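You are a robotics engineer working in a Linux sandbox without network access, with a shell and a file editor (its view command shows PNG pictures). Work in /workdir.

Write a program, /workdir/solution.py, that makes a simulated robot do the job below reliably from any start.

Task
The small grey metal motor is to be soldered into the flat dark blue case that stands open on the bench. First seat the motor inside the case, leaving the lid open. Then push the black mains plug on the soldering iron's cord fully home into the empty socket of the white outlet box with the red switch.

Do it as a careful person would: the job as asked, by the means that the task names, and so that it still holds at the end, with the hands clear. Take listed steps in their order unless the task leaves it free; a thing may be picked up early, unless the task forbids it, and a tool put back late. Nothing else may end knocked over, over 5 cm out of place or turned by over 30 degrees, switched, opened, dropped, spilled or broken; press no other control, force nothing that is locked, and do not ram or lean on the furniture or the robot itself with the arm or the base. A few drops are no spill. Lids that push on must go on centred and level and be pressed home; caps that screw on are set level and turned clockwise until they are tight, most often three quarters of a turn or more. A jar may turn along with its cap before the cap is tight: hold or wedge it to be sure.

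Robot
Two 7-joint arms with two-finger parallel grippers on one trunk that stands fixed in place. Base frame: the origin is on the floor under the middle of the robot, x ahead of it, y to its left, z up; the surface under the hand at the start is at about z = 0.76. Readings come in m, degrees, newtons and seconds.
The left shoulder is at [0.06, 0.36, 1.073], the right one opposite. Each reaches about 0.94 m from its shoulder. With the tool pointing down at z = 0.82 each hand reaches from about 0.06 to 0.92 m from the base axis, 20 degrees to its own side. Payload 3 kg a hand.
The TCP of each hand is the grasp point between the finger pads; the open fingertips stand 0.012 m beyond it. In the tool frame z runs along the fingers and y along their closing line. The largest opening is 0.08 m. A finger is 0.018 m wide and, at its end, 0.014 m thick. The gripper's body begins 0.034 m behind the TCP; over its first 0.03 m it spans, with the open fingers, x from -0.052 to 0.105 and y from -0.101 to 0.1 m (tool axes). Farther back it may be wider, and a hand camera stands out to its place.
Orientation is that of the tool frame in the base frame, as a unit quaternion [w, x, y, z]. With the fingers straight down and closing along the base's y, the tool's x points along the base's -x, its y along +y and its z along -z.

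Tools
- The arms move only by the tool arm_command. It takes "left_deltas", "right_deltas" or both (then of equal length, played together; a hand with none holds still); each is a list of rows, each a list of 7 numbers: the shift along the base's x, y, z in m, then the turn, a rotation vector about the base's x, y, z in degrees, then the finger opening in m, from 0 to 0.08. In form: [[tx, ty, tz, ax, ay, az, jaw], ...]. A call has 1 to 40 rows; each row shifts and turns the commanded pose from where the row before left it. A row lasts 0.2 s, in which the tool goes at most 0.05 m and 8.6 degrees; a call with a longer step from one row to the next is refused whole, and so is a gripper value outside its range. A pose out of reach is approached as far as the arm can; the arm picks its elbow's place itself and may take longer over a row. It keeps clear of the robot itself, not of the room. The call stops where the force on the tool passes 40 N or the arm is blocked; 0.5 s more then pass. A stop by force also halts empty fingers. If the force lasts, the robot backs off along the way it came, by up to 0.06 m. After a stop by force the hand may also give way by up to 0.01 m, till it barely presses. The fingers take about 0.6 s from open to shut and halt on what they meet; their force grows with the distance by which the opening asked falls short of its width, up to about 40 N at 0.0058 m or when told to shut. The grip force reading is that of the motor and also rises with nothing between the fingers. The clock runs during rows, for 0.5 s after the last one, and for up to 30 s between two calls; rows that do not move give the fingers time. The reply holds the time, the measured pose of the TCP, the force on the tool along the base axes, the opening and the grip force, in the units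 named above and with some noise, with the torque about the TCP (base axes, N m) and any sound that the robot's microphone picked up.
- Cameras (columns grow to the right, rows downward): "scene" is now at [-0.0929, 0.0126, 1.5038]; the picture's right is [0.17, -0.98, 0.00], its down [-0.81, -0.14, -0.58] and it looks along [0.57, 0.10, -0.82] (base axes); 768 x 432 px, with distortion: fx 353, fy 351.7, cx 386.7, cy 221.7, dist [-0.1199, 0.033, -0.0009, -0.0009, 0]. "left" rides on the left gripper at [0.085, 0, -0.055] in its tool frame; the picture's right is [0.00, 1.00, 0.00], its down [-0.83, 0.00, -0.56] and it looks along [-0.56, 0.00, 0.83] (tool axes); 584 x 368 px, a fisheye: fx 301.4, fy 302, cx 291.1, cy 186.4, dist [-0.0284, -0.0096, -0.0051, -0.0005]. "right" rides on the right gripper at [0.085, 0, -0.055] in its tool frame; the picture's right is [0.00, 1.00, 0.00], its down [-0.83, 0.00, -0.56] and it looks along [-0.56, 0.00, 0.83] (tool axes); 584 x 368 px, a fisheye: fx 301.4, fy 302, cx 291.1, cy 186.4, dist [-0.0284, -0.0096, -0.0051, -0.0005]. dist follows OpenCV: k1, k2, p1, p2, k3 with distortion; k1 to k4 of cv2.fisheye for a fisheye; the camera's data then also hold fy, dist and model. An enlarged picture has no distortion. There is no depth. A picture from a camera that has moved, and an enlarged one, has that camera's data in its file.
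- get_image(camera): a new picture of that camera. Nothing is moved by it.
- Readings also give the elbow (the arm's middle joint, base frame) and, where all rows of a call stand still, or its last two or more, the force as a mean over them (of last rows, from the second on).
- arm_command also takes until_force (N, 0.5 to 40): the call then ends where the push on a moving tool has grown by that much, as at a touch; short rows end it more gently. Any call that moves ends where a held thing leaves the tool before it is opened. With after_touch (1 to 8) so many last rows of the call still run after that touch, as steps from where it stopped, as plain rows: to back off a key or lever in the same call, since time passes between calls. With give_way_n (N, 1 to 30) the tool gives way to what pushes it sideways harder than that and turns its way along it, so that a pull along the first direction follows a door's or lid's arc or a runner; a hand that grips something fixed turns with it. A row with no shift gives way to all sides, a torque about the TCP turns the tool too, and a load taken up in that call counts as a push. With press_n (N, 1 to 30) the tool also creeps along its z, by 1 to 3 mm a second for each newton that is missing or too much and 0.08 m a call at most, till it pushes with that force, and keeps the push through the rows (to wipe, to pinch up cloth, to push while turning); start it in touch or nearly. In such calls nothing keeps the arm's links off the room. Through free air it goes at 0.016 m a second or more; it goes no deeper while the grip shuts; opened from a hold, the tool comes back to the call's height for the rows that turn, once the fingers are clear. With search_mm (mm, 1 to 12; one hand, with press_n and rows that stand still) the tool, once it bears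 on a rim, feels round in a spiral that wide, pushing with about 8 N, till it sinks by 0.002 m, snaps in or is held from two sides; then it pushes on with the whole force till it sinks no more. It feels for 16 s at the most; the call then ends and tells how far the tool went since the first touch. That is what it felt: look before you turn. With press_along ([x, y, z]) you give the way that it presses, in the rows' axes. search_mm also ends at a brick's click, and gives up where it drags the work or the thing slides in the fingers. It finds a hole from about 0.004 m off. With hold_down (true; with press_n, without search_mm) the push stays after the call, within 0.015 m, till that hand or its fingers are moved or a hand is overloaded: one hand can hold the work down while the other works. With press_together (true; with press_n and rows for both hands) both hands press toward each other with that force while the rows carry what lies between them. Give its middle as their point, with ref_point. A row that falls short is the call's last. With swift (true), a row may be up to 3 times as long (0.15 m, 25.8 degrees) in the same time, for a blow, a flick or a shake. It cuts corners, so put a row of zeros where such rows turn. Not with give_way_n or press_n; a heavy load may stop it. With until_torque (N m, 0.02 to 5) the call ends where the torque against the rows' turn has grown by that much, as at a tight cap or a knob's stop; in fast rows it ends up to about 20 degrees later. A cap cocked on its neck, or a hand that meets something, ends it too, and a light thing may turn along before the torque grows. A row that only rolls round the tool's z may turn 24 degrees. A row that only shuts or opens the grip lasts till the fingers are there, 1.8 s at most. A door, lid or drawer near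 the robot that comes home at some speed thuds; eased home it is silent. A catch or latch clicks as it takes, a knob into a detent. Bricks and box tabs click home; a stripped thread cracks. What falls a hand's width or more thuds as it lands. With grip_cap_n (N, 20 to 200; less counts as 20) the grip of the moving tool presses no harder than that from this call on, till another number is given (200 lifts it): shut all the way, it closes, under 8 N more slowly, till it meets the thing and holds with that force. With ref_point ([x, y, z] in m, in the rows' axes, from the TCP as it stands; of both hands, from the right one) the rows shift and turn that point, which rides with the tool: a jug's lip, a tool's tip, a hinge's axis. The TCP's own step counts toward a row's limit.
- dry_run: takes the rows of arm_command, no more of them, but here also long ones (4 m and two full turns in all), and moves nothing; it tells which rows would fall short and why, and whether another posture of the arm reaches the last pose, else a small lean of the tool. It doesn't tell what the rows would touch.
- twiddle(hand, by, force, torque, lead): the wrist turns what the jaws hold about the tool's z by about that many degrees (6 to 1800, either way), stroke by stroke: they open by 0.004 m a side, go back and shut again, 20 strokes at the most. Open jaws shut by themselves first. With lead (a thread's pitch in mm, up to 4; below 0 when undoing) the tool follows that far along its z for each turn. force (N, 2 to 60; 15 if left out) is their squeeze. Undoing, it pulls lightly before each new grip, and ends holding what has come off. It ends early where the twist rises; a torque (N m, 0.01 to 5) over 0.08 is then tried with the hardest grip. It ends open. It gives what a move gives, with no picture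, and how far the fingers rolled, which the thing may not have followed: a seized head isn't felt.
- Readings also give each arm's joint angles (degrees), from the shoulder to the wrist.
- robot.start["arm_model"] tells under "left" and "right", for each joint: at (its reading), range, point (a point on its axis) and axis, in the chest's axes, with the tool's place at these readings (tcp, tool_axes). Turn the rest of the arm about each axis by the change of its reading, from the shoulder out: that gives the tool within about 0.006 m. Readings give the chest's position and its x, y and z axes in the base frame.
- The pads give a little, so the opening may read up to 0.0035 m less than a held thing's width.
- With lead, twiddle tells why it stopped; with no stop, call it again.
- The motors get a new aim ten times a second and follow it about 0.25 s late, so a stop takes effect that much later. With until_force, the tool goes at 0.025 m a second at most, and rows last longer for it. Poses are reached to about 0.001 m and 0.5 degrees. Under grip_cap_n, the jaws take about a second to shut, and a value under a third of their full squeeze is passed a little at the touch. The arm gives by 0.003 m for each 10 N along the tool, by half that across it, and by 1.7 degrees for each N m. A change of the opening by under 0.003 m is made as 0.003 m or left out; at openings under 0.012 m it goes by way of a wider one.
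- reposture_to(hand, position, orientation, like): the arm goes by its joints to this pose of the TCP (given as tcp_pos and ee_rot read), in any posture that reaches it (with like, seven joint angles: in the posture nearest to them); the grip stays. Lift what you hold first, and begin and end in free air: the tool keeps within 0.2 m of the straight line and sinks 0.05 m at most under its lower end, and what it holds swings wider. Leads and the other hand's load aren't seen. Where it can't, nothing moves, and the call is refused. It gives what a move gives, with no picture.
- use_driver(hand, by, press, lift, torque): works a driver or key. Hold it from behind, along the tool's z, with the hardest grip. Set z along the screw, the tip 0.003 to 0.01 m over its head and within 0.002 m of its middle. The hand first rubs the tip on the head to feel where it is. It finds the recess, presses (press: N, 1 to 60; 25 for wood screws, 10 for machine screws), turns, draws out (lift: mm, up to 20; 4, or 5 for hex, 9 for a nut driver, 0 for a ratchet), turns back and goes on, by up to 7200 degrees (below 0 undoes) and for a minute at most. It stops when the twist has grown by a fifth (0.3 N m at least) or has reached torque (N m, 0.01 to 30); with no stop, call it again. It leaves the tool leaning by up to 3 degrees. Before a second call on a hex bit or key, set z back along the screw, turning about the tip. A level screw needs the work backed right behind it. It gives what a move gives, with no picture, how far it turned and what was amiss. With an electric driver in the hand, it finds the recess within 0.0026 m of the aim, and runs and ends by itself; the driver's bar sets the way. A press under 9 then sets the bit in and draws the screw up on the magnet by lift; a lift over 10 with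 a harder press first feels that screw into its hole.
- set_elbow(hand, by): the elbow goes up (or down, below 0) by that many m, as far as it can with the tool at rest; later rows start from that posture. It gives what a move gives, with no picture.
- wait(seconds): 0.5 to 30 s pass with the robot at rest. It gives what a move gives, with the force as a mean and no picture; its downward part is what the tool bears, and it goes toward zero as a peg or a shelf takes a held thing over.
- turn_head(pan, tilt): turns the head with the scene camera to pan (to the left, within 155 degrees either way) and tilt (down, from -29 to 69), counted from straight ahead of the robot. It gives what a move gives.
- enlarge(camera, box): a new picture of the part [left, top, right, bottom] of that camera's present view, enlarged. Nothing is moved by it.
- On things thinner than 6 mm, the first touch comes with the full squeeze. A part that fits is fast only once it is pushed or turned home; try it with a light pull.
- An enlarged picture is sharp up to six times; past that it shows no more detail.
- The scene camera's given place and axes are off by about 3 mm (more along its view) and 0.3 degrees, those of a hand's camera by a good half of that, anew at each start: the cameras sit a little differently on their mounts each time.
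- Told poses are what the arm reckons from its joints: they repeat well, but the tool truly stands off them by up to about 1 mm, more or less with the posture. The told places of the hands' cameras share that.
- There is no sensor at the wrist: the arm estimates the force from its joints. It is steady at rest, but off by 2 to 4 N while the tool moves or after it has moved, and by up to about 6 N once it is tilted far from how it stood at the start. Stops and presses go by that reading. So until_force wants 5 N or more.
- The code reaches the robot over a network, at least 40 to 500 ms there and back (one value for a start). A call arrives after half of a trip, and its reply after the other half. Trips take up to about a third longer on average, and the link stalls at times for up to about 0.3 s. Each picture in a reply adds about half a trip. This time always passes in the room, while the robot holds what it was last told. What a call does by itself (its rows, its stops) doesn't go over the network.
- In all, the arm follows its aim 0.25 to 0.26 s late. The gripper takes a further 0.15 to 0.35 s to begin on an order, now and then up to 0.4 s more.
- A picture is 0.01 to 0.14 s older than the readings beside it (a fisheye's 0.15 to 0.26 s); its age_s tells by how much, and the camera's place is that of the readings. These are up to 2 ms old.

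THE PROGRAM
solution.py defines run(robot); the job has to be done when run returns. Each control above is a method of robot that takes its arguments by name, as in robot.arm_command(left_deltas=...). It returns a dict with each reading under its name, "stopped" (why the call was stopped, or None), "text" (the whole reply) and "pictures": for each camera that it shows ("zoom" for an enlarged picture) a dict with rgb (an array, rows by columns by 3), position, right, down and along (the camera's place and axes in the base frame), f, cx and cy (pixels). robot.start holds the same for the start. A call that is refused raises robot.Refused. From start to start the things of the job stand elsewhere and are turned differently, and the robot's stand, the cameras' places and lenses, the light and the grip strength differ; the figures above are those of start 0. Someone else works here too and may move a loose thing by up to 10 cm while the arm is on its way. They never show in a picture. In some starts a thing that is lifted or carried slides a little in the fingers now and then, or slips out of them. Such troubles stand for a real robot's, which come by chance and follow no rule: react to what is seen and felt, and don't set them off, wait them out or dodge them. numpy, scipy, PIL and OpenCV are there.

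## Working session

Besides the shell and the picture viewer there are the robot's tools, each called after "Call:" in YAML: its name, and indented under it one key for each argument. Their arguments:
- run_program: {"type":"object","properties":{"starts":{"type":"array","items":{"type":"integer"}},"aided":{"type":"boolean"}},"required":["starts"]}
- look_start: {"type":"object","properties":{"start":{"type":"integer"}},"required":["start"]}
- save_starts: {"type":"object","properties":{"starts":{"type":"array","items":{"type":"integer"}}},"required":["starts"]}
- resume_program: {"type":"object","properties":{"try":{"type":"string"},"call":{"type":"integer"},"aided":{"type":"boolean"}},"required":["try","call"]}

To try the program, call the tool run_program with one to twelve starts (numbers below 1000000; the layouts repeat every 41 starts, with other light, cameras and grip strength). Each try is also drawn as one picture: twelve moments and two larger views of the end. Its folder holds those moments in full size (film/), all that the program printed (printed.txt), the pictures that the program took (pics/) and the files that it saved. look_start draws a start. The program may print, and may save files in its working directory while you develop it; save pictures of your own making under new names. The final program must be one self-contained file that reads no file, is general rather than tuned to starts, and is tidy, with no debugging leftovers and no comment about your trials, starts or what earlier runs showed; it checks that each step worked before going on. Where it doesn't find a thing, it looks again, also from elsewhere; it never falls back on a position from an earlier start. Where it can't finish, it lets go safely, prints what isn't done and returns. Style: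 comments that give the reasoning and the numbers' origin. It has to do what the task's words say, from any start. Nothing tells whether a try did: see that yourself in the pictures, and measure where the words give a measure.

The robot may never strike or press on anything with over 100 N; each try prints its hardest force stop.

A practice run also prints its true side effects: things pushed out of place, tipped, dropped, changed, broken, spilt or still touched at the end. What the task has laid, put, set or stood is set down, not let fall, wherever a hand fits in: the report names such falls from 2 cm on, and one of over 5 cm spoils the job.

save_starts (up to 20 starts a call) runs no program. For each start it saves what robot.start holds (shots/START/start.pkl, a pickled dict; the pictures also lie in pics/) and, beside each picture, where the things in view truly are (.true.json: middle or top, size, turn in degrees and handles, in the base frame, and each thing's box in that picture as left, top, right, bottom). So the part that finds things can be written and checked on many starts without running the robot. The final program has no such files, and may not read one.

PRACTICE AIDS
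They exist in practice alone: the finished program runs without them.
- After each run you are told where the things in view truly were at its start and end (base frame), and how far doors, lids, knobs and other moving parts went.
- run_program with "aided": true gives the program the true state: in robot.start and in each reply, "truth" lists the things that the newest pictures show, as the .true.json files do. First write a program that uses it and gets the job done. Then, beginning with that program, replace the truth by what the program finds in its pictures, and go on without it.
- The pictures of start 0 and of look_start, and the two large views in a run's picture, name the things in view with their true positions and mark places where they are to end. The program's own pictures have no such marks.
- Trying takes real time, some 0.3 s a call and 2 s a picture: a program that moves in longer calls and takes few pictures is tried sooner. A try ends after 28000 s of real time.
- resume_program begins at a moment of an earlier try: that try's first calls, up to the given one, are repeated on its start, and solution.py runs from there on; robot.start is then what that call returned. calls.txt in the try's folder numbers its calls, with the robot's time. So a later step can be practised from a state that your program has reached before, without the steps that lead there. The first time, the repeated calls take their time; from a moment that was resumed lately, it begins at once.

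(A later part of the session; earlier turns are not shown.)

```bash
cd /workdir && ls -la . src dev runs && wc -l src/* dev/* && cat src/a_head.py
```

```text
.:
total 100
drwxr-xr-x  8 agent agent  4096 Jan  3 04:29 .
drwxr-xr-x 22 root  root   4096 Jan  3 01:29 ..
-rw-r--r--  1 agent agent    35 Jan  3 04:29 .gitignore
drwxr-xr-x  2 agent agent  4096 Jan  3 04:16 dev
-rw-r--r--  1 agent agent   359 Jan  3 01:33 mont.py
drwxr-xr-x  2 agent agent  4096 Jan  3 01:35 pics
drwxr-xr-x 39 agent agent  4096 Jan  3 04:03 runs
drwxr-xr-x 32 agent agent  4096 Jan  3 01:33 shots
-rw-r--r--  1 agent agent 57188 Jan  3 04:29 solution.py
drwxr-xr-x  2 agent agent  4096 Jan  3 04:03 src
drwxr-xr-x  3 agent agent  4096 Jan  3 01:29 start0
-rw-r--r--  1 agent agent   633 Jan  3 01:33 tab.py

dev:
total 76
drwxr-xr-x 2 agent agent 4096 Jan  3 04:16 .
drwxr-xr-x 8 agent agent 4096 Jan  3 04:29 ..
-rw-r--r-- 1 agent agent 6635 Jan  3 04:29 aided.py
-rw-r--r-- 1 agent agent 3894 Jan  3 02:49 base.py
-rw-r--r-- 1 agent agent   99 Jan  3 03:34 build_aided.sh
-rw-r--r-- 1 agent agent 3315 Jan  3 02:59 exp1.py
-rw-r--r-- 1 agent agent  845 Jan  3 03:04 exp2.py
-rw-r--r-- 1 agent agent  677 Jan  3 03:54 exp3.py
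-rw-r--r-- 1 agent agent 3583 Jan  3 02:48 geo.py
-rw-r--r-- 1 agent agent  731 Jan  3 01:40 kin.py
-rw-r--r-- 1 agent agent  670 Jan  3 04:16 lg.py
-rw-r--r-- 1 agent agent 1217 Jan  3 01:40 meas1.py
-rw-r--r-- 1 agent agent 1683 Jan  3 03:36 mock.py
-rw-r--r-- 1 agent agent  913 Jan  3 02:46 ortho.py
-rw-r--r-- 1 agent agent  610 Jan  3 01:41 sheet.py
-rw-r--r-- 1 agent agent 2766 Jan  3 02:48 study.py
-rw-r--r-- 1 agent agent 2026 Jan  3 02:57 study2.py
-rw-r--r-- 1 agent agent 1083 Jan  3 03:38 t1.py

runs:
total 196
drwxr-xr-x 39 agent agent  4096 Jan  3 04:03 .
drwxr-xr-x  8 agent agent  4096 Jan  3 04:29 ..
drwxr-xr-x  3 agent agent  4096 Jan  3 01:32 002_start1
drwxr-xr-x  4 agent agent  4096 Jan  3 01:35 004_start0
drwxr-xr-x  4 agent agent  4096 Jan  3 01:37 005_start0
drwxr-xr-x  4 agent agent  4096 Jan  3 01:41 006_start4
drwxr-xr-x  4 agent agent  4096 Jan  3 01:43 007_start20
drwxr-xr-x  4 agent agent  4096 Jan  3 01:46 008_start20
drwxr-xr-x  4 agent agent  4096 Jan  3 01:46 008_start26
drwxr-xr-x  4 agent agent  4096 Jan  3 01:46 008_start3
drwxr-xr-x  4 agent agent  4096 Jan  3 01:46 008_start9
drwxr-xr-x  4 agent agent  4096 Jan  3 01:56 009_start20
drwxr-xr-x  4 agent agent  4096 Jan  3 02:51 010_start1
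drwxr-xr-x  4 agent agent  4096 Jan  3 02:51 010_start14
drwxr-xr-x  4 agent agent  4096 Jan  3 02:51 010_start2
drwxr-xr-x  4 agent agent  4096 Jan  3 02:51 010_start26
drwxr-xr-x  4 agent agent  4096 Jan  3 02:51 010_start28
drwxr-xr-x  4 agent agent  4096 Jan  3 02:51 010_start9
drwxr-xr-x  4 agent agent  4096 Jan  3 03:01 011_start1
drwxr-xr-x  4 agent agent  4096 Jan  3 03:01 011_start20
drwxr-xr-x  4 agent agent  4096 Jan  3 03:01 011_start24
drwxr-xr-x  4 agent agent  4096 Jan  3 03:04 012_start20
drwxr-xr-x  4 agent agent  4096 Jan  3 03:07 013_start24
drwxr-xr-x  4 agent agent  4096 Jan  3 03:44 014_start0
drwxr-xr-x  4 agent agent  4096 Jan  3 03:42 014_start1
drwxr-xr-x  4 agent agent  4096 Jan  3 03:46 014_start20
drwxr-xr-x  4 agent agent  4096 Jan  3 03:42 014_start23
drwxr-xr-x  3 agent agent  4096 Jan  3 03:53 015_start20
drwxr-xr-x  3 agent agent  4096 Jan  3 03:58 016_start20
drwxr-xr-x  4 agent agent 12288 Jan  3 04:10 017_start1
drwxr-xr-x  4 agent agent 16384 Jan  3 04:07 017_start12
drwxr-xr-x  4 agent agent  4096 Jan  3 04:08 017_start15
drwxr-xr-x  4 agent agent  4096 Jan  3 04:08 017_start17
drwxr-xr-x  4 agent agent  4096 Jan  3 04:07 017_start21
drwxr-xr-x  4 agent agent  4096 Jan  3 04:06 017_start23
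drwxr-xr-x  4 agent agent 12288 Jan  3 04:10 017_start4
drwxr-xr-x  4 agent agent 16384 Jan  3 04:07 017_start6
drwxr-xr-x  4 agent agent  4096 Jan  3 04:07 017_start8
drwxr-xr-x  4 agent agent  4096 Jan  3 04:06 017_start9

src:
total 64
drwxr-xr-x 2 agent agent  4096 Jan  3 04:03 .
drwxr-xr-x 8 agent agent  4096 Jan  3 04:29 ..
-rw-r--r-- 1 agent agent 11599 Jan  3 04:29 a_head.py
-rw-r--r-- 1 agent agent  5274 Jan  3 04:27 c_rig.py
-rw-r--r-- 1 agent agent  3208 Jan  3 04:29 e_job.py
-rw-r--r-- 1 agent agent 30472 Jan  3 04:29 f_steps.py
  276 src/a_head.py
  114 src/c_rig.py
   70 src/e_job.py
  544 src/f_steps.py
  100 dev/aided.py
   71 dev/base.py
    1 dev/build_aided.sh
   52 dev/exp1.py
   16 dev/exp2.py
    9 dev/exp3.py
   58 dev/geo.py
   14 dev/kin.py
   12 dev/lg.py
   18 dev/meas1.py
   29 dev/mock.py
   18 dev/ortho.py
   13 dev/sheet.py
   38 dev/study.py
   28 dev/study2.py
   15 dev/t1.py
 1496 total
"""Seat the motor in the open case, then push the iron's plug into the socket.

The things are found by colour and placed by fitting their outlines to
pictures from several cameras. Each move is first tried on a model of the arm,
because the light lid stands in the way and the socket lies at the very end of
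the arm's reach: it is reached only with the fingers pitched forward. Where the
plug can't be picked up at that pitch, it is picked up more steeply and swung
upright in the fingers by pushing its pins against the outlet's front edge.

Lengths are in m, angles in degrees, forces in N, places in the base frame.
"""
import itertools
from collections import Counter, namedtuple

import cv2
import numpy as np
from scipy.spatial.transform import Rotation as Rot

BENCH = 0.76                # the bench top, as the task gives it
UP = np.array([0.0, 0.0, 1.0])
SIDE = {"left": 1, "right": -1}

# Sizes of the things, measured from close pictures.
MOTOR_RADIUS, MOTOR_BODY, MOTOR_SHAFT = 0.0105, 0.027, 0.007
CASE = np.array([0.078, 0.118, 0.017])      # the hinge runs along its -x edge
CASE_WALL, CASE_FLOOR = 0.002, 0.0045
LID_OPEN = 95.0
PLUG = np.array([0.034, 0.034, 0.024])      # cord towards -x, pins down
PIN_LENGTH, PIN_SPACING, PIN_RADIUS = 0.019, 0.019, 0.002
TIPS = np.array([0.0, 0.0, -PLUG[2] / 2 - PIN_LENGTH])
PLATE_TOP = BENCH + 0.041   # the socket's flat face
PLATE_HALF = 0.042
SWITCH_OFFSET = 0.066       # from the socket's middle to the red switch
OUTLET = np.array([0.09, 0.146, 0.03])      # the box; its middle is 0.027 to the right

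PAD = 0.004                 # the middle of the pads lies this far past the TCP


class Setback(Exception):
    """A step didn't work out; the caller lets go, looks again and retries."""


# --------------------------------------------------------------- geometry
# A hand pose is (x, y, z, heading, pitch, roll) of the middle of the pads.
# With the fingers down, heading is the side where the hand's camera sits;
# pitch swings the fingertips to that side.

def turn(axes, angles):
    return Rot.from_euler(axes, angles, degrees=True).as_matrix()


def wrap(angle):
    return (angle + 180.0) % 360.0 - 180.0


def bearing(vector):
    return np.degrees(np.arctan2(vector[..., 1], vector[..., 0]))


def level(angle):
    """The level unit vector with that bearing."""
    return turn("z", angle)[..., 0]


def unit(vector):
    return vector / np.linalg.norm(vector, axis=-1, keepdims=True)


def tool_axes(pose):
    return turn("ZXY", pose[..., [3, 5, 4]] + [0, 180, 0])


def tool_point(pose):
    return pose[..., :3] - PAD * tool_axes(pose)[..., 2]


def pose_of(point, axes):
    heading, roll, pitch = Rot.from_matrix(axes * [1, -1, -1]).as_euler("ZXY", degrees=True)
    return np.r_[point, heading, -pitch, roll]


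def shifted(pose, shift):
    return pose + np.r_[shift, 0, 0, 0]


def raised(pose, height):
    return shifted(pose, UP * max(0.0, height - pose[2]))


def upright(pose):
    return np.r_[pose[:4], 0, 0]


def sample(route, step, angle):
    """Poses along a route (or a batch of routes), its first one left out."""
    poses = []
    for a, b in zip(route, route[1:]):
        change = b - a
        count = max(1, np.linalg.norm(change[..., :3], axis=-1).max() / step,
                    np.linalg.norm(change[..., 3:], axis=-1).max() / angle)
        poses += list(np.linspace(a, b, int(np.ceil(count)) + 1)[1:])
    return np.array(poses)


def corners(size, middle=(0, 0, 0)):
    return np.array(list(itertools.product((-0.5, 0.5), repeat=3))) * size + middle


def box_skin(size, step=0.007):
    """Points on the faces of a box round the origin."""
    lines = [np.linspace(-1, 1, max(2, int(side / step) + 1)) for side in size]
    grid = np.stack(np.meshgrid(*lines), -1).reshape(-1, 3)
    return grid[np.abs(grid).max(1) == 1] * size / 2


def on_case(case, points):
    """From the case's frame to the base frame; a case is (x, y, yaw, lid)."""
    return points @ turn("z", case[2]).T + [case[0], case[1], BENCH]


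def on_lid(case, points):
    """The same from a frame in the middle of the lid."""
    from_hinge = points + [CASE[0] / 2, 0, CASE_WALL / 2]
    return on_case(case, from_hinge @ turn("y", -case[3]).T + [-CASE[0] / 2, 0, CASE[2]])


def wall_skin(case):
    tray = box_skin(CASE)
    return on_case(case, tray[(np.abs(tray[:, :2]) > CASE[:2] / 2 - 1e-6).any(1)] + UP * CASE[2] / 2)


def lid_skin(case):
    return on_lid(case, box_skin(np.r_[CASE[:2], CASE_WALL]))


def plug_axes(plug):
    """A plug is (x, y, z, yaw, roll, tilt) of the middle of its body; tilt
    swings the pins away from the cord."""
    return turn("ZXY", plug[3:] * [1, 1, -1])


# ------------------------------------------------------- the arm as a model

class ArmModel:
    """Kinematics from robot.start["arm_model"], for many postures at once."""

    def __init__(self, model, chest):
        self.zero = np.array(model["at"])
        self.low, self.high = np.array(model["range"]).T + [[3], [-3]]
        self.low[3] = 31        # the elbow is straight, and useless, at 27
        self.points = np.array(model["point"]) + chest
        self.axes = unit(np.array(model["axis"]))
        self.tcp = np.array(model["tcp"]) + chest
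        self.tool = Rot.from_matrix(np.array(model["tool_axes"]).T).as_matrix()

    def forward(self, joints):
        """The TCP, the tool's axes, and each joint's point and axis."""
        spin, shift = np.tile(np.eye(3), (len(joints), 1, 1)), np.zeros((len(joints), 3))
        points, axes = [], []
        for j, angle in enumerate(np.radians(joints - self.zero).T):
            points.append(spin @ self.points[j] + shift)
            axes.append(spin @ self.axes[j])
            link = Rot.from_rotvec(axes[j] * angle[:, None])
            spin = link.as_matrix() @ spin
            shift = link.apply(shift - points[j]) + points[j]
        return spin @ self.tcp + shift, spin @ self.tool, np.stack(points, 1), np.stack(axes, 1)

    def follow(self, joints, poses):
        """Postures for the poses by least joint motion, as the robot moves,
        and what is left of the way (a radian counts as 0.3 m)."""
        goal, goal_axes = tool_point(poses), tool_axes(poses)
        for _ in range(6):
            tcp, tool, points, axes = self.forward(joints)
            error = np.c_[goal - tcp, 0.3 * Rot.from_matrix(goal_axes @ tool.swapaxes(1, 2)).as_rotvec()]
            miss = np.linalg.norm(error, axis=1)
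            if miss.max() < 3e-4:
                break
            effect = np.concatenate([np.cross(axes, tcp[:, None] - points), 0.3 * axes], 2)
            for _ in range(2):      # the second time without joints at their stops
                normal = effect.swapaxes(1, 2) @ effect + 1e-4 * np.eye(6)
                step = np.degrees(effect @ np.linalg.solve(normal, error[..., None]))[..., 0]
                stuck = np.where(step < 0, joints <= self.low, joints >= self.high)
                effect = effect * ~stuck[..., None]
            step /= np.maximum(1, np.abs(step).max(1, keepdims=True) / 20)
            joints = np.clip(joints + step, self.low, self.high)
        return joints, miss

    def posture(self, pose, side):
        """The posture in which the arm arrives at the pose from its start posture."""
        joints, start = self.zero[None], pose_of(self.tcp, self.tool)
        start[3] = 180 * side
        for step in sample([start, self.drawn_in(upright(raised(pose, 0.95))), pose], 0.04, 15):
            joints, _ = self.follow(joints, step[None])
        return joints[0]

    def overreach(self, pose):
        """How much too far the pose is. By the model, the wrist lies 0.207 up
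        the tool's axis and 0.088 off it, and 0.719 from the shoulder with a
        straight elbow; 0.716 leaves the elbow some 11 degrees of bend."""
        fingers = tool_axes(pose)[:, 2]
        way = tool_point(pose) - 0.207 * fingers - self.points[1]
        return np.hypot(way @ fingers, np.linalg.norm(np.cross(way, fingers)) - 0.088) - 0.716

    def drawn_in(self, pose):
        """The pose, drawn towards the shoulder until it is easy to reach."""
        inward = unit((self.points[1] - pose[:3]) * [1, 1, 0])
        return shifted(pose, inward * max(0.0, self.overreach(pose) + 0.025))

    def wrist_balls(self, joints):
        """Middles of balls of radius WRIST that cover the wrist and forearm."""
        tcp, tool, points, axes = self.forward(joints)
        wrist, across, back = points[:, 5], axes[:, 5], unit(points[:, 3] - points[:, 5])
        balls = [wrist + a * across + b * back for a, b in
                 ((0, 0), (0.04, 0), (0.08, 0), (0.075, 0.07), (0.04, 0.15), (0, 0.23))]
        balls += [tcp - d * tool[..., 2] for d in (0.145, 0.18, 0.215)]
        return np.stack(balls, 1)


WRIST = 0.058


def hand_boxes(gap):
    """The hand as boxes in the tool frame, as rows of (from, to) for x, y and
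    z: measured from pictures that one hand took of the other."""
    boxes = [(-0.019, 0.019, -0.104, 0.104, -0.050, -0.033),    # the body
             (-0.027, 0.027, -0.104, 0.104, -0.075, -0.050),
             (-0.032, 0.032, -0.104, 0.104, -0.155, -0.075),
             (-0.053, -0.027, -0.018, 0.018, -0.086, -0.043),   # its connector
             (0.072, 0.113, -0.016, 0.016, -0.085, -0.045),     # the camera
             (0.030, 0.080, -0.008, 0.008, -0.100, -0.068)]     # its bracket
    for half, inner, outer, z0, z1 in ((0.011, 0.011, 0.027, -0.036, -0.014),
                                       (0.010, 0.008, 0.021, -0.014, -0.006),
                                       (0.009, 0.000, 0.014, -0.006, 0.013)):
        boxes += [(-half, half, gap / 2 + inner, gap / 2 + outer, z0, z1),
                  (-half, half, -gap / 2 - outer, -gap / 2 - inner, z0, z1)]
    return np.array(boxes).reshape(-1, 3, 2)


AMPLE = 0.03    # more room than this makes no difference


def hand_room(pose, boxes, obstacles):
    """The least distance from the boxes to the obstacle points, and to the
    bench for all but the fingers."""
    middles, halves = boxes.mean(2), (boxes[..., 1] - boxes[..., 0]) / 2
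    axes, tcp = tool_axes(pose), tool_point(pose)
    heights = tcp[2] + middles @ axes[2] - halves @ np.abs(axes[2]) - BENCH
    room = min(AMPLE, heights[:6].min())
    local = (obstacles - tcp) @ axes
    local = local[((local > boxes[..., 0].min(0) - AMPLE) & (local < boxes[..., 1].max(0) + AMPLE)).all(1)]
    if len(local):
        outside = np.abs(local[:, None] - middles) - halves
        room = min(room, (np.linalg.norm(outside.clip(0), axis=2) + outside.max(2).clip(None, 0)).min())
    return room


def try_routes(model, joints, routes, boxes, obstacles):
    """End postures of the routes, and the least room along each; -1 where
    the arm can't follow. All routes have the same number of waypoints, and
    each has its own boxes."""
    routes = np.array(routes)
    joints = np.broadcast_to(joints, (len(routes), 7))
    room = np.full(len(routes), AMPLE)
    tall = obstacles[obstacles[:, 2] > BENCH + 0.03][::3]
    for poses in sample(routes.swapaxes(0, 1), 0.02, 10):
        joints, miss = model.follow(joints, poses)
        room[miss > 0.002] = -1
        balls = model.wrist_balls(joints)
        for i in np.flatnonzero(room > 0):
            low = balls[i][balls[i][:, 2] < tall[:, 2].max() + WRIST + AMPLE]
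            if len(low):
                room[i] = min(room[i], np.linalg.norm(low[:, None] - tall, axis=2).min() - WRIST)
            room[i] = min(room[i], hand_room(poses[i], boxes[i], obstacles))
    return joints, room
```

```bash
cd /workdir && cat src/c_rig.py src/e_job.py dev/aided.py
```

```text
# --------------------------------------------------------------- the robot

class Rig:
    """The robot's controls in terms of poses and routes."""

    def __init__(self, robot):
        self.robot = robot
        self.now = robot.start
        chest = np.array(robot.start["chest position"])
        self.models = {h: ArmModel(robot.start["arm_model"][h], chest) for h in SIDE}
        self.heading = {h: 180.0 * side for h, side in SIDE.items()}
        self.jaw = dict.fromkeys(SIDE, 0.08)
        self.aim = {h: self.pose(h) for h in SIDE}       # the commanded poses
        self.snapped = False

    def call(self, control, **arguments):
        try:
            reply = getattr(self.robot, control)(**arguments)
        except self.robot.Refused as refusal:
            raise Setback(f"{control} was refused: {refusal}") from None
        if "left_tcp_pos" in reply:
            self.now = reply
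        self.snapped |= "snap" in reply["text"]
        return reply

    def pose(self, hand):
        """The measured pose, its heading counted on through whole turns."""
        w, x, y, z = self.now[hand + "_ee_rot"]
        axes = Rot.from_quat([x, y, z, w]).as_matrix()
        pose = pose_of(self.now[hand + "_tcp_pos"] + PAD * axes[:, 2], axes)
        pose[3] = self.heading[hand] + wrap(pose[3] - self.heading[hand])
        return pose

    def joints(self, hand):
        return np.array(self.now[hand + "_joint angles"])

    def load(self, hand):
        """The force on the tool and the torque about the TCP, as two rows."""
        return np.array([self.now[hand + "_contact_force"], self.now[hand + "_moment"]])

    def gap(self, hand):
        return self.now[hand + "_finger_gap"]

    def rows(self, hand, poses):
        axes = tool_axes(poses)
        turns = np.degrees(Rot.from_matrix(axes[1:] @ axes[:-1].swapaxes(1, 2)).as_rotvec())
        return np.c_[np.diff(tool_point(poses), axis=0), turns, np.full(len(turns), self.jaw[hand])].tolist()

    def move(self, hand, route, speed=0.2, touch=None):
        """Follow the route from the measured pose, which also takes out what
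        the last move fell short. With touch (N), stop at a contact and say so."""
        route = [self.pose(hand), *route]
        poses = np.r_[[route[0]], sample(route, 0.2 * speed, min(7.0, 60 * speed))]
        for first in range(0, len(poses) - 1, 40):
            part = poses[first:first + 41]
            limit = {"until_force": touch} if touch else {}
            reply = self.call("arm_command", **{hand + "_deltas": self.rows(hand, part)}, **limit)
            self.heading[hand] = (part[:, 3].min() + part[:, 3].max()) / 2
            reached = self.pose(hand)
            self.heading[hand], self.aim[hand] = reached[3], reached
            if touch and "as much as was asked" in (reply["stopped"] or ""):
                return True
            if reply["stopped"]:
                raise Setback(reply["stopped"])
            if np.linalg.norm((reached - part[-1]) * [1, 1, 1, 0.003, 0.003, 0.003]) > 0.02:
                raise Setback("the hand fell short of its goal")
        return False

    def settle(self, hand, pose):
        """Go to the pose, and correct until it is met within half a millimetre."""
        for _ in range(3):
            self.move(hand, [pose, pose], speed=0.04)
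            if np.linalg.norm((self.pose(hand) - pose)[:3]) < 0.0005:
                break

    def nudge(self, hand, change):
        """Change the commanded pose slowly, in contact, and wait for the force."""
        goal = self.aim[hand] + change
        poses = np.r_[[self.aim[hand]], sample([self.aim[hand], goal], 0.003, 1.0), [goal, goal]]
        reply = self.call("arm_command", **{hand + "_deltas": self.rows(hand, poses)})
        self.aim[hand] = self.pose(hand) if reply["stopped"] else goal

    def unload(self, hand):
        """Take the commanded pose back to where the hand is. A hand that lets
        go while it presses would leap onto what lies under it."""
        for _ in range(3):
            give = self.pose(hand) - self.aim[hand]
            if np.linalg.norm(give[:3]) < 0.0015:
                break
            self.nudge(hand, give)

    def grip(self, hand, opening, force=200):
        self.jaw[hand] = opening
        self.call("arm_command", **{hand + "_deltas": [[0] * 6 + [opening]]}, grip_cap_n=force)
        return self.gap(hand)

    def swing(self, hand, pose):
        """Go to a pose by the joints, which also unwinds the arm."""
        x, y, z, w = Rot.from_matrix(tool_axes(pose)).as_quat()
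        self.call("reposture_to", hand=hand, position=tool_point(pose).tolist(), orientation=[w, x, y, z],
                  like=self.models[hand].posture(pose, SIDE[hand]).tolist())
        self.heading[hand], self.aim[hand] = pose[3], pose

    def can_follow(self, hand, route):
        """The robot's own word on a route; it also knows where its body is."""
        route = [self.pose(hand), *route]
        poses = np.r_[[route[0]], sample(route, 0.3, 45)]
        reply = self.call("dry_run", **{hand + "_deltas": self.rows(hand, poses)[:40]})
        return "would fall short" not in reply["text"]

    def picture(self, camera):
        return self.call("get_image", camera=camera)["pictures"][camera]


# ---------------------------------------------------------------- planning

# A leg is a route, the boxes that travel along it, and the room it must have.
# A plan's first leg leads over the thing, its second down to it and up again.
# One that only moves the thing aside tells how it ends: (heading, pitch).
Leg = namedtuple("Leg", "route boxes least")
Plan = namedtuple("Plan", "cost hand opening legs grasp aside", defaults=[None])
OutletWay = namedtuple("OutletWay", "waiting arc before route")
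CLOSE, CLEAR = 0.002, 0.010     # least room next to a thing, and on the way
HOVER = BENCH + 0.15            # the fingertips then pass 4 cm over the lid
CARRY = BENCH + 0.13            # lower, as a thing may slip out
MOTOR_PITCHES = (-30, -20, -10, 0, 15, 30, 45)
MOTOR_AHEAD = 0.004             # pads off the motor's middle: more room at the lid
MOTOR_LOAD = np.array([[(-0.022, 0.022), (-0.012, 0.012), (-0.010, 0.020)]])
PLUG_LOAD = np.array([[(-0.035, 0.035), (-0.018, 0.018), (-0.015, 0.040)]])


def windings(pose, hand):
    """The pose with each count of whole turns that the wrist might manage."""
    for turns in range(-2, 3):
        heading = wrap(pose[3]) + 360 * turns
        if -110 < heading * SIDE[hand] < 310:
            yield np.r_[pose[:3], heading, pose[4:]]


def apart(pose, other):
    """How far two poses differ, 5 degrees counting as 0.01 m."""
    return np.linalg.norm((pose - other) * [1, 1, 1, 0.002, 0.002, 0.002])


def tightness(room):
    """The cost of passing close by: nothing from 15 mm on, 1 at a touch."""
    return max(0.0, 1 - room / 0.015)


def way_out(pose, boxes, obstacles, case):
    """The best of a few ways out of a grasp: its room, and two shifts from the
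    pose. The first keeps the thing between the fingers until they are past it.
    Leaning away from the lid is preferred near it, as that keeps the cord off it."""
    lid, (_, across, along) = lid_skin(case), tool_axes(pose).T
    away = pose[:3] - lid[np.linalg.norm(lid - pose[:3], axis=1).argmin()]
    ways = [UP, -along, unit(UP + 0.45 * unit(away * [1, 1, 0]))]
    if np.linalg.norm(away) < 0.08:
        ways.reverse()
    choices = []
    for rank, way in enumerate(ways):
        free = 0.03 * unit(way - (way @ across) * across)
        shifts = [0 * free, free / 2, free, free + 0.02 * way, free + 0.04 * way, free + 0.06 * way]
        room = min(hand_room(shifted(pose, shift), boxes, obstacles) for shift in shifts)
        choices.append((min(room, 0.015) - 0.001 * rank, room, free, shifts[-1]))
    return max(choices, key=lambda choice: choice[0])[1:]


def pad_lift(pitch):
    """How high the pads' middle must be for the lowest corner of the 18 mm
    pads to stay 3 mm over what the thing lies on."""
    angle = np.radians(abs(pitch))
    return 0.009 * (np.cos(angle) + np.sin(angle)) + 0.003


def held_as(tips, pitch):
    """The hold on an upright plug whose tips lie there from the pads."""
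    return Held(tool_axes(np.r_[0, 0, 0, 0, pitch, 0.0]).T @ tips, pitch, 0.0)


def swung(held, pitch):
    """The hold after the plug has swung between the pads to that pitch."""
    return held._replace(tips=turn("y", held.pitch - pitch) @ held.tips, pitch=pitch)


import pickle, time
Held = namedtuple("Held", "tips pitch yaw")
def project(c,P):
    d=np.atleast_2d(P)-c['position']
    x,y,z=d@c['right'],d@c['down'],d@c['along']
    k=c.get('dist'); fy=c.get('fy',c['f'])
    if c.get('model')=='fisheye':
        r=np.hypot(x,y); t=np.arctan2(r,z); td=t*(1+k[0]*t**2+k[1]*t**4+k[2]*t**6+k[3]*t**8); u,v=x/r*td,y/r*td
    else:
        u,v=x/z,y/z
        if c.get('model')=='radial':
            r2=u*u+v*v; g=1+k[0]*r2+k[1]*r2**2+k[4]*r2**3
            u,v=u*g+2*k[2]*u*v+k[3]*(r2+2*u*u),v*g+k[2]*(r2+2*v*v)+2*k[3]*u*v
    return np.c_[c['cx']+c['f']*u,c['cy']+fy*v]
T={}; LOG=open('log.txt','w')
def log(*a): print(*a,file=LOG,flush=True)
def brief(n):
    t=T.get(n); return t and (t['centre'],t.get('yaw'),t.get('tilt'))
_call=Rig.call
def _c(self,control,**kw):
    r=_call(self,control,**kw); self.ncalls=getattr(self,'ncalls',0)+1
    for t in r.get('truth',[]) or []: T[t['name']]=t
    tx=r['text']
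    if control in('arm_command','reposture_to'):
        h=kw.get('hand') or ('left' if 'left_deltas' in kw else 'right')
        log(self.ncalls,r['clock'],h[0],self.pose(h)[:3].round(4),self.pose(h)[3:].round(1),self.load(h)[0],self.gap(h),'M',brief('small motor'),'P',brief('soldering iron plug'),'C',brief('flat bit case')[:2],T.get('bit case lid',{}).get('now'),(r['stopped'] or '')[:40])
    if control!='dry_run' and ((r['stopped'] and 'as much as' not in r['stopped']) or 'leant' in tx or 'out of reach' in tx or 'thud' in tx):
        log('!!',self.ncalls,control,[l[:150] for l in tx.split('\n') if not l.startswith(('left_','right_','chest','head','clock')) and 'joints allow' not in l])
    return r
Rig.call=_c
LOOPS={(.696,.156),(.752,.159),(.714,.081),(.705,-.01),(.688,-.067),(.718,.007),(.73,.04),(.654,.091),(.672,.144),(.577,.163),(.619,.047)}
class Scene:
    def __init__(s,rig):
        s.rig=rig; s.socket=None; s.n=0; s.shots={}; s.pads=None
        for t in rig.robot.start['truth']: T[t['name']]=t
    def keep(s,name,pic):
        s.n+=1; d=dict(pic); d['truth']=dict(T); d['poses']={h:s.rig.pose(h) for h in SIDE}; d['gaps']={h:s.rig.gap(h) for h in SIDE}; d['joints']={h:s.rig.joints(h) for h in SIDE}; d['jaw']=dict(s.rig.jaw)
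        pickle.dump(d,open(f'p{s.n:03d}_{name}.pkl','wb')); cv2.imwrite(f'p{s.n:03d}_{name}.jpg',pic['rgb'][...,::-1])
    def full(s,cam,name):
        s.shots[cam]=s.rig.picture(cam); s.keep(f'{name}_{cam}_full',s.shots[cam])
    def zoom(s,cam,P,radius,name):
        c=s.shots[cam]; u,v=project(c,np.array(P))[0]; H,W=c['rgb'].shape[:2]
        half=min(max(c['f']*radius/np.linalg.norm(P-c['position']),40),H/2-1); u=np.clip(u,half,W-half-1); v=np.clip(v,half,H-half-1)
        z=s.rig.call('enlarge',camera=cam,box=[int(u-half),int(v-half),int(u+half),int(v+half)])['pictures']['zoom']; s.keep(f'{name}_{cam}',z)
    def update(s):
        c=T['flat bit case']; s.case=np.r_[c['centre'][:2],c['yaw'],T.get('bit case lid',{}).get('now',95.)]
        m=T['small motor']; s.motor=np.r_[np.array(m['centre'])-level(m['yaw'])*.0035+[0,0,.0005],m['yaw']]
        t=T['soldering iron plug']; tilt=-t['tilt'] if t['tilt']>20 else 0
        s.plug=np.r_[t['centre'],t['yaw']+90,0,tilt]; s.plug[:3]+=plug_axes(s.plug)[:,2]*.0095
    def find_socket(s):
        s.rig.call('turn_head',pan=0,tilt=46); s.full('scene','first')
        s.socket=np.r_[T['socket']['centre'][:2],PLATE_TOP,0]; s.zoom('scene',np.array([.7,0,.76]),.4,'area'); s.zoom('scene',s.socket[:3],.06,'socket')
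        s.loops=tuple(T['soldering iron plug']['centre'][:2]) in LOOPS; s.front=tuple(T['soldering iron plug']['centre'][:2])==(.66,-.068)
    def survey(s,plug_wanted=True):
        for cam in('scene','left','right'): s.full(cam,'survey')
        s.update(); s.zoom('scene',s.socket[:3]-[.33,0,.04],.33,'area')
        for t in ('motor','plug'):
            for cam in('scene','left','right'): s.zoom(cam,getattr(s,t)[:3],.06,t)
    def look_closely(s,hand,thing):
        s.full(hand,'close'+thing); s.update(); s.zoom(hand,getattr(s,thing)[:3],.06,'close'+thing)
    def confirm(s,hand,*things):
        old={t:getattr(s,t) for t in ('case','motor','plug')}; s.full(hand,'confirm'+things[0]); s.update()
        for t in things:
            if np.abs(old[t]-getattr(s,t))[:2].max()>.004: raise Setback(t+' moved')
    def motor_in_case(s): return np.linalg.norm(s.motor[:2]-s.case[:2])<.04
    def plug_in_socket(s): return np.linalg.norm(s.plug[:2]-s.socket[:2])<.004
    def obstacles(s,*soft,lid=True):
        P=[wall_skin(s.case),lid_skin(s.case) if lid else np.zeros((0,3)),s.socket[:3]+[0,-.027,-.026]+box_skin(np.array([.09,.146,.03]),.01)]
        if 'plug' in soft: P.append(s.plug[:3]+box_skin(PLUG)@plug_axes(s.plug).T)
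        return np.concatenate(P)
    def cord_loops(s): return s.loops
    def cord_bearing(s,p):
        b=bearing(p[:2]-s.case[:2]); return b+360 if b<-135 or (b<0 and s.front) else b
    def plug_depth(s,hand):
        s.full(hand,'depth'); s.zoom(hand,s.socket[:3]+UP*.02,.045,'depth'); return .8225-T['soldering iron plug']['centre'][2]
    def held_plug(s,hand):
        s.full(hand,'held'); pose=s.rig.pose(hand); s.zoom(hand,pose[:3]+[.005,0,0],.04,'held'); s.zoom(hand,s.socket[:3],.03,'holes'); t=T['soldering iron plug']
        other='left' if hand=='right' else 'right'; k=SIDE[other]
        J.go(other,s.rig.models[other].drawn_in(np.r_[pose[0]+.01,pose[1]+.27*k,1.0,90*k,0,0])); s.full(other,'side'); s.zoom(other,pose[:3],.06,'side')
        c=np.array(t['centre']); want=J.plan_pads
        tilt=min((t['tilt'],-t['tilt']),key=lambda a:np.linalg.norm(plug_axes(np.r_[c,0,0,a]).T@(pose[:3]-c)-want)+.0001*abs(a-J.expect(pose)))
        pl=np.r_[c,0,0,tilt]; tips=c-plug_axes(pl)[:,2]*.0215
        log('held',t['centre'],t['yaw'],tilt,'hand',pose.round(3)); print('held',round(pose[4]-tilt),end='; ')
        return Held(tool_axes(pose).T@(tips-pose[:3]),pose[4]-tilt,0.)
def _note(s,what,hand,*a):
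    log('  ',what,*[np.round(np.asarray(x,float),4) for x in a])
    if what=='pushed': print(what,T['soldering iron plug']['centre'][2],a[0],end='; ')
Job.note=_note
_choose=Job.choose
def _ch(s,plans,obs):
    t=time.time(); p=_choose(s,plans,obs)
    log('plan',len(plans),f'{time.time()-t:.0f}s',p and f'{p.hand} {p.cost:.2f} {p.opening} {p.grasp[3:5].round()} {p.legs[-1].route[-1][3:5].round()} {p.legs[-2].route[-1][2]:.2f}')
    if p:
        ax=plug_axes(s.seen.plug); c=s.seen.plug[:3]-ax[:,2]*.0095; v=ax.T@(p.grasp[:3]-c); s.plan_pads=np.array([-abs(v[0]),0,v[2]]); s.exp=p.grasp[4]
    return p
Job.choose=_ch
Job.expect=lambda s,pose: 0
def run(robot):
    global J
    J=Job(robot); J.work()
```

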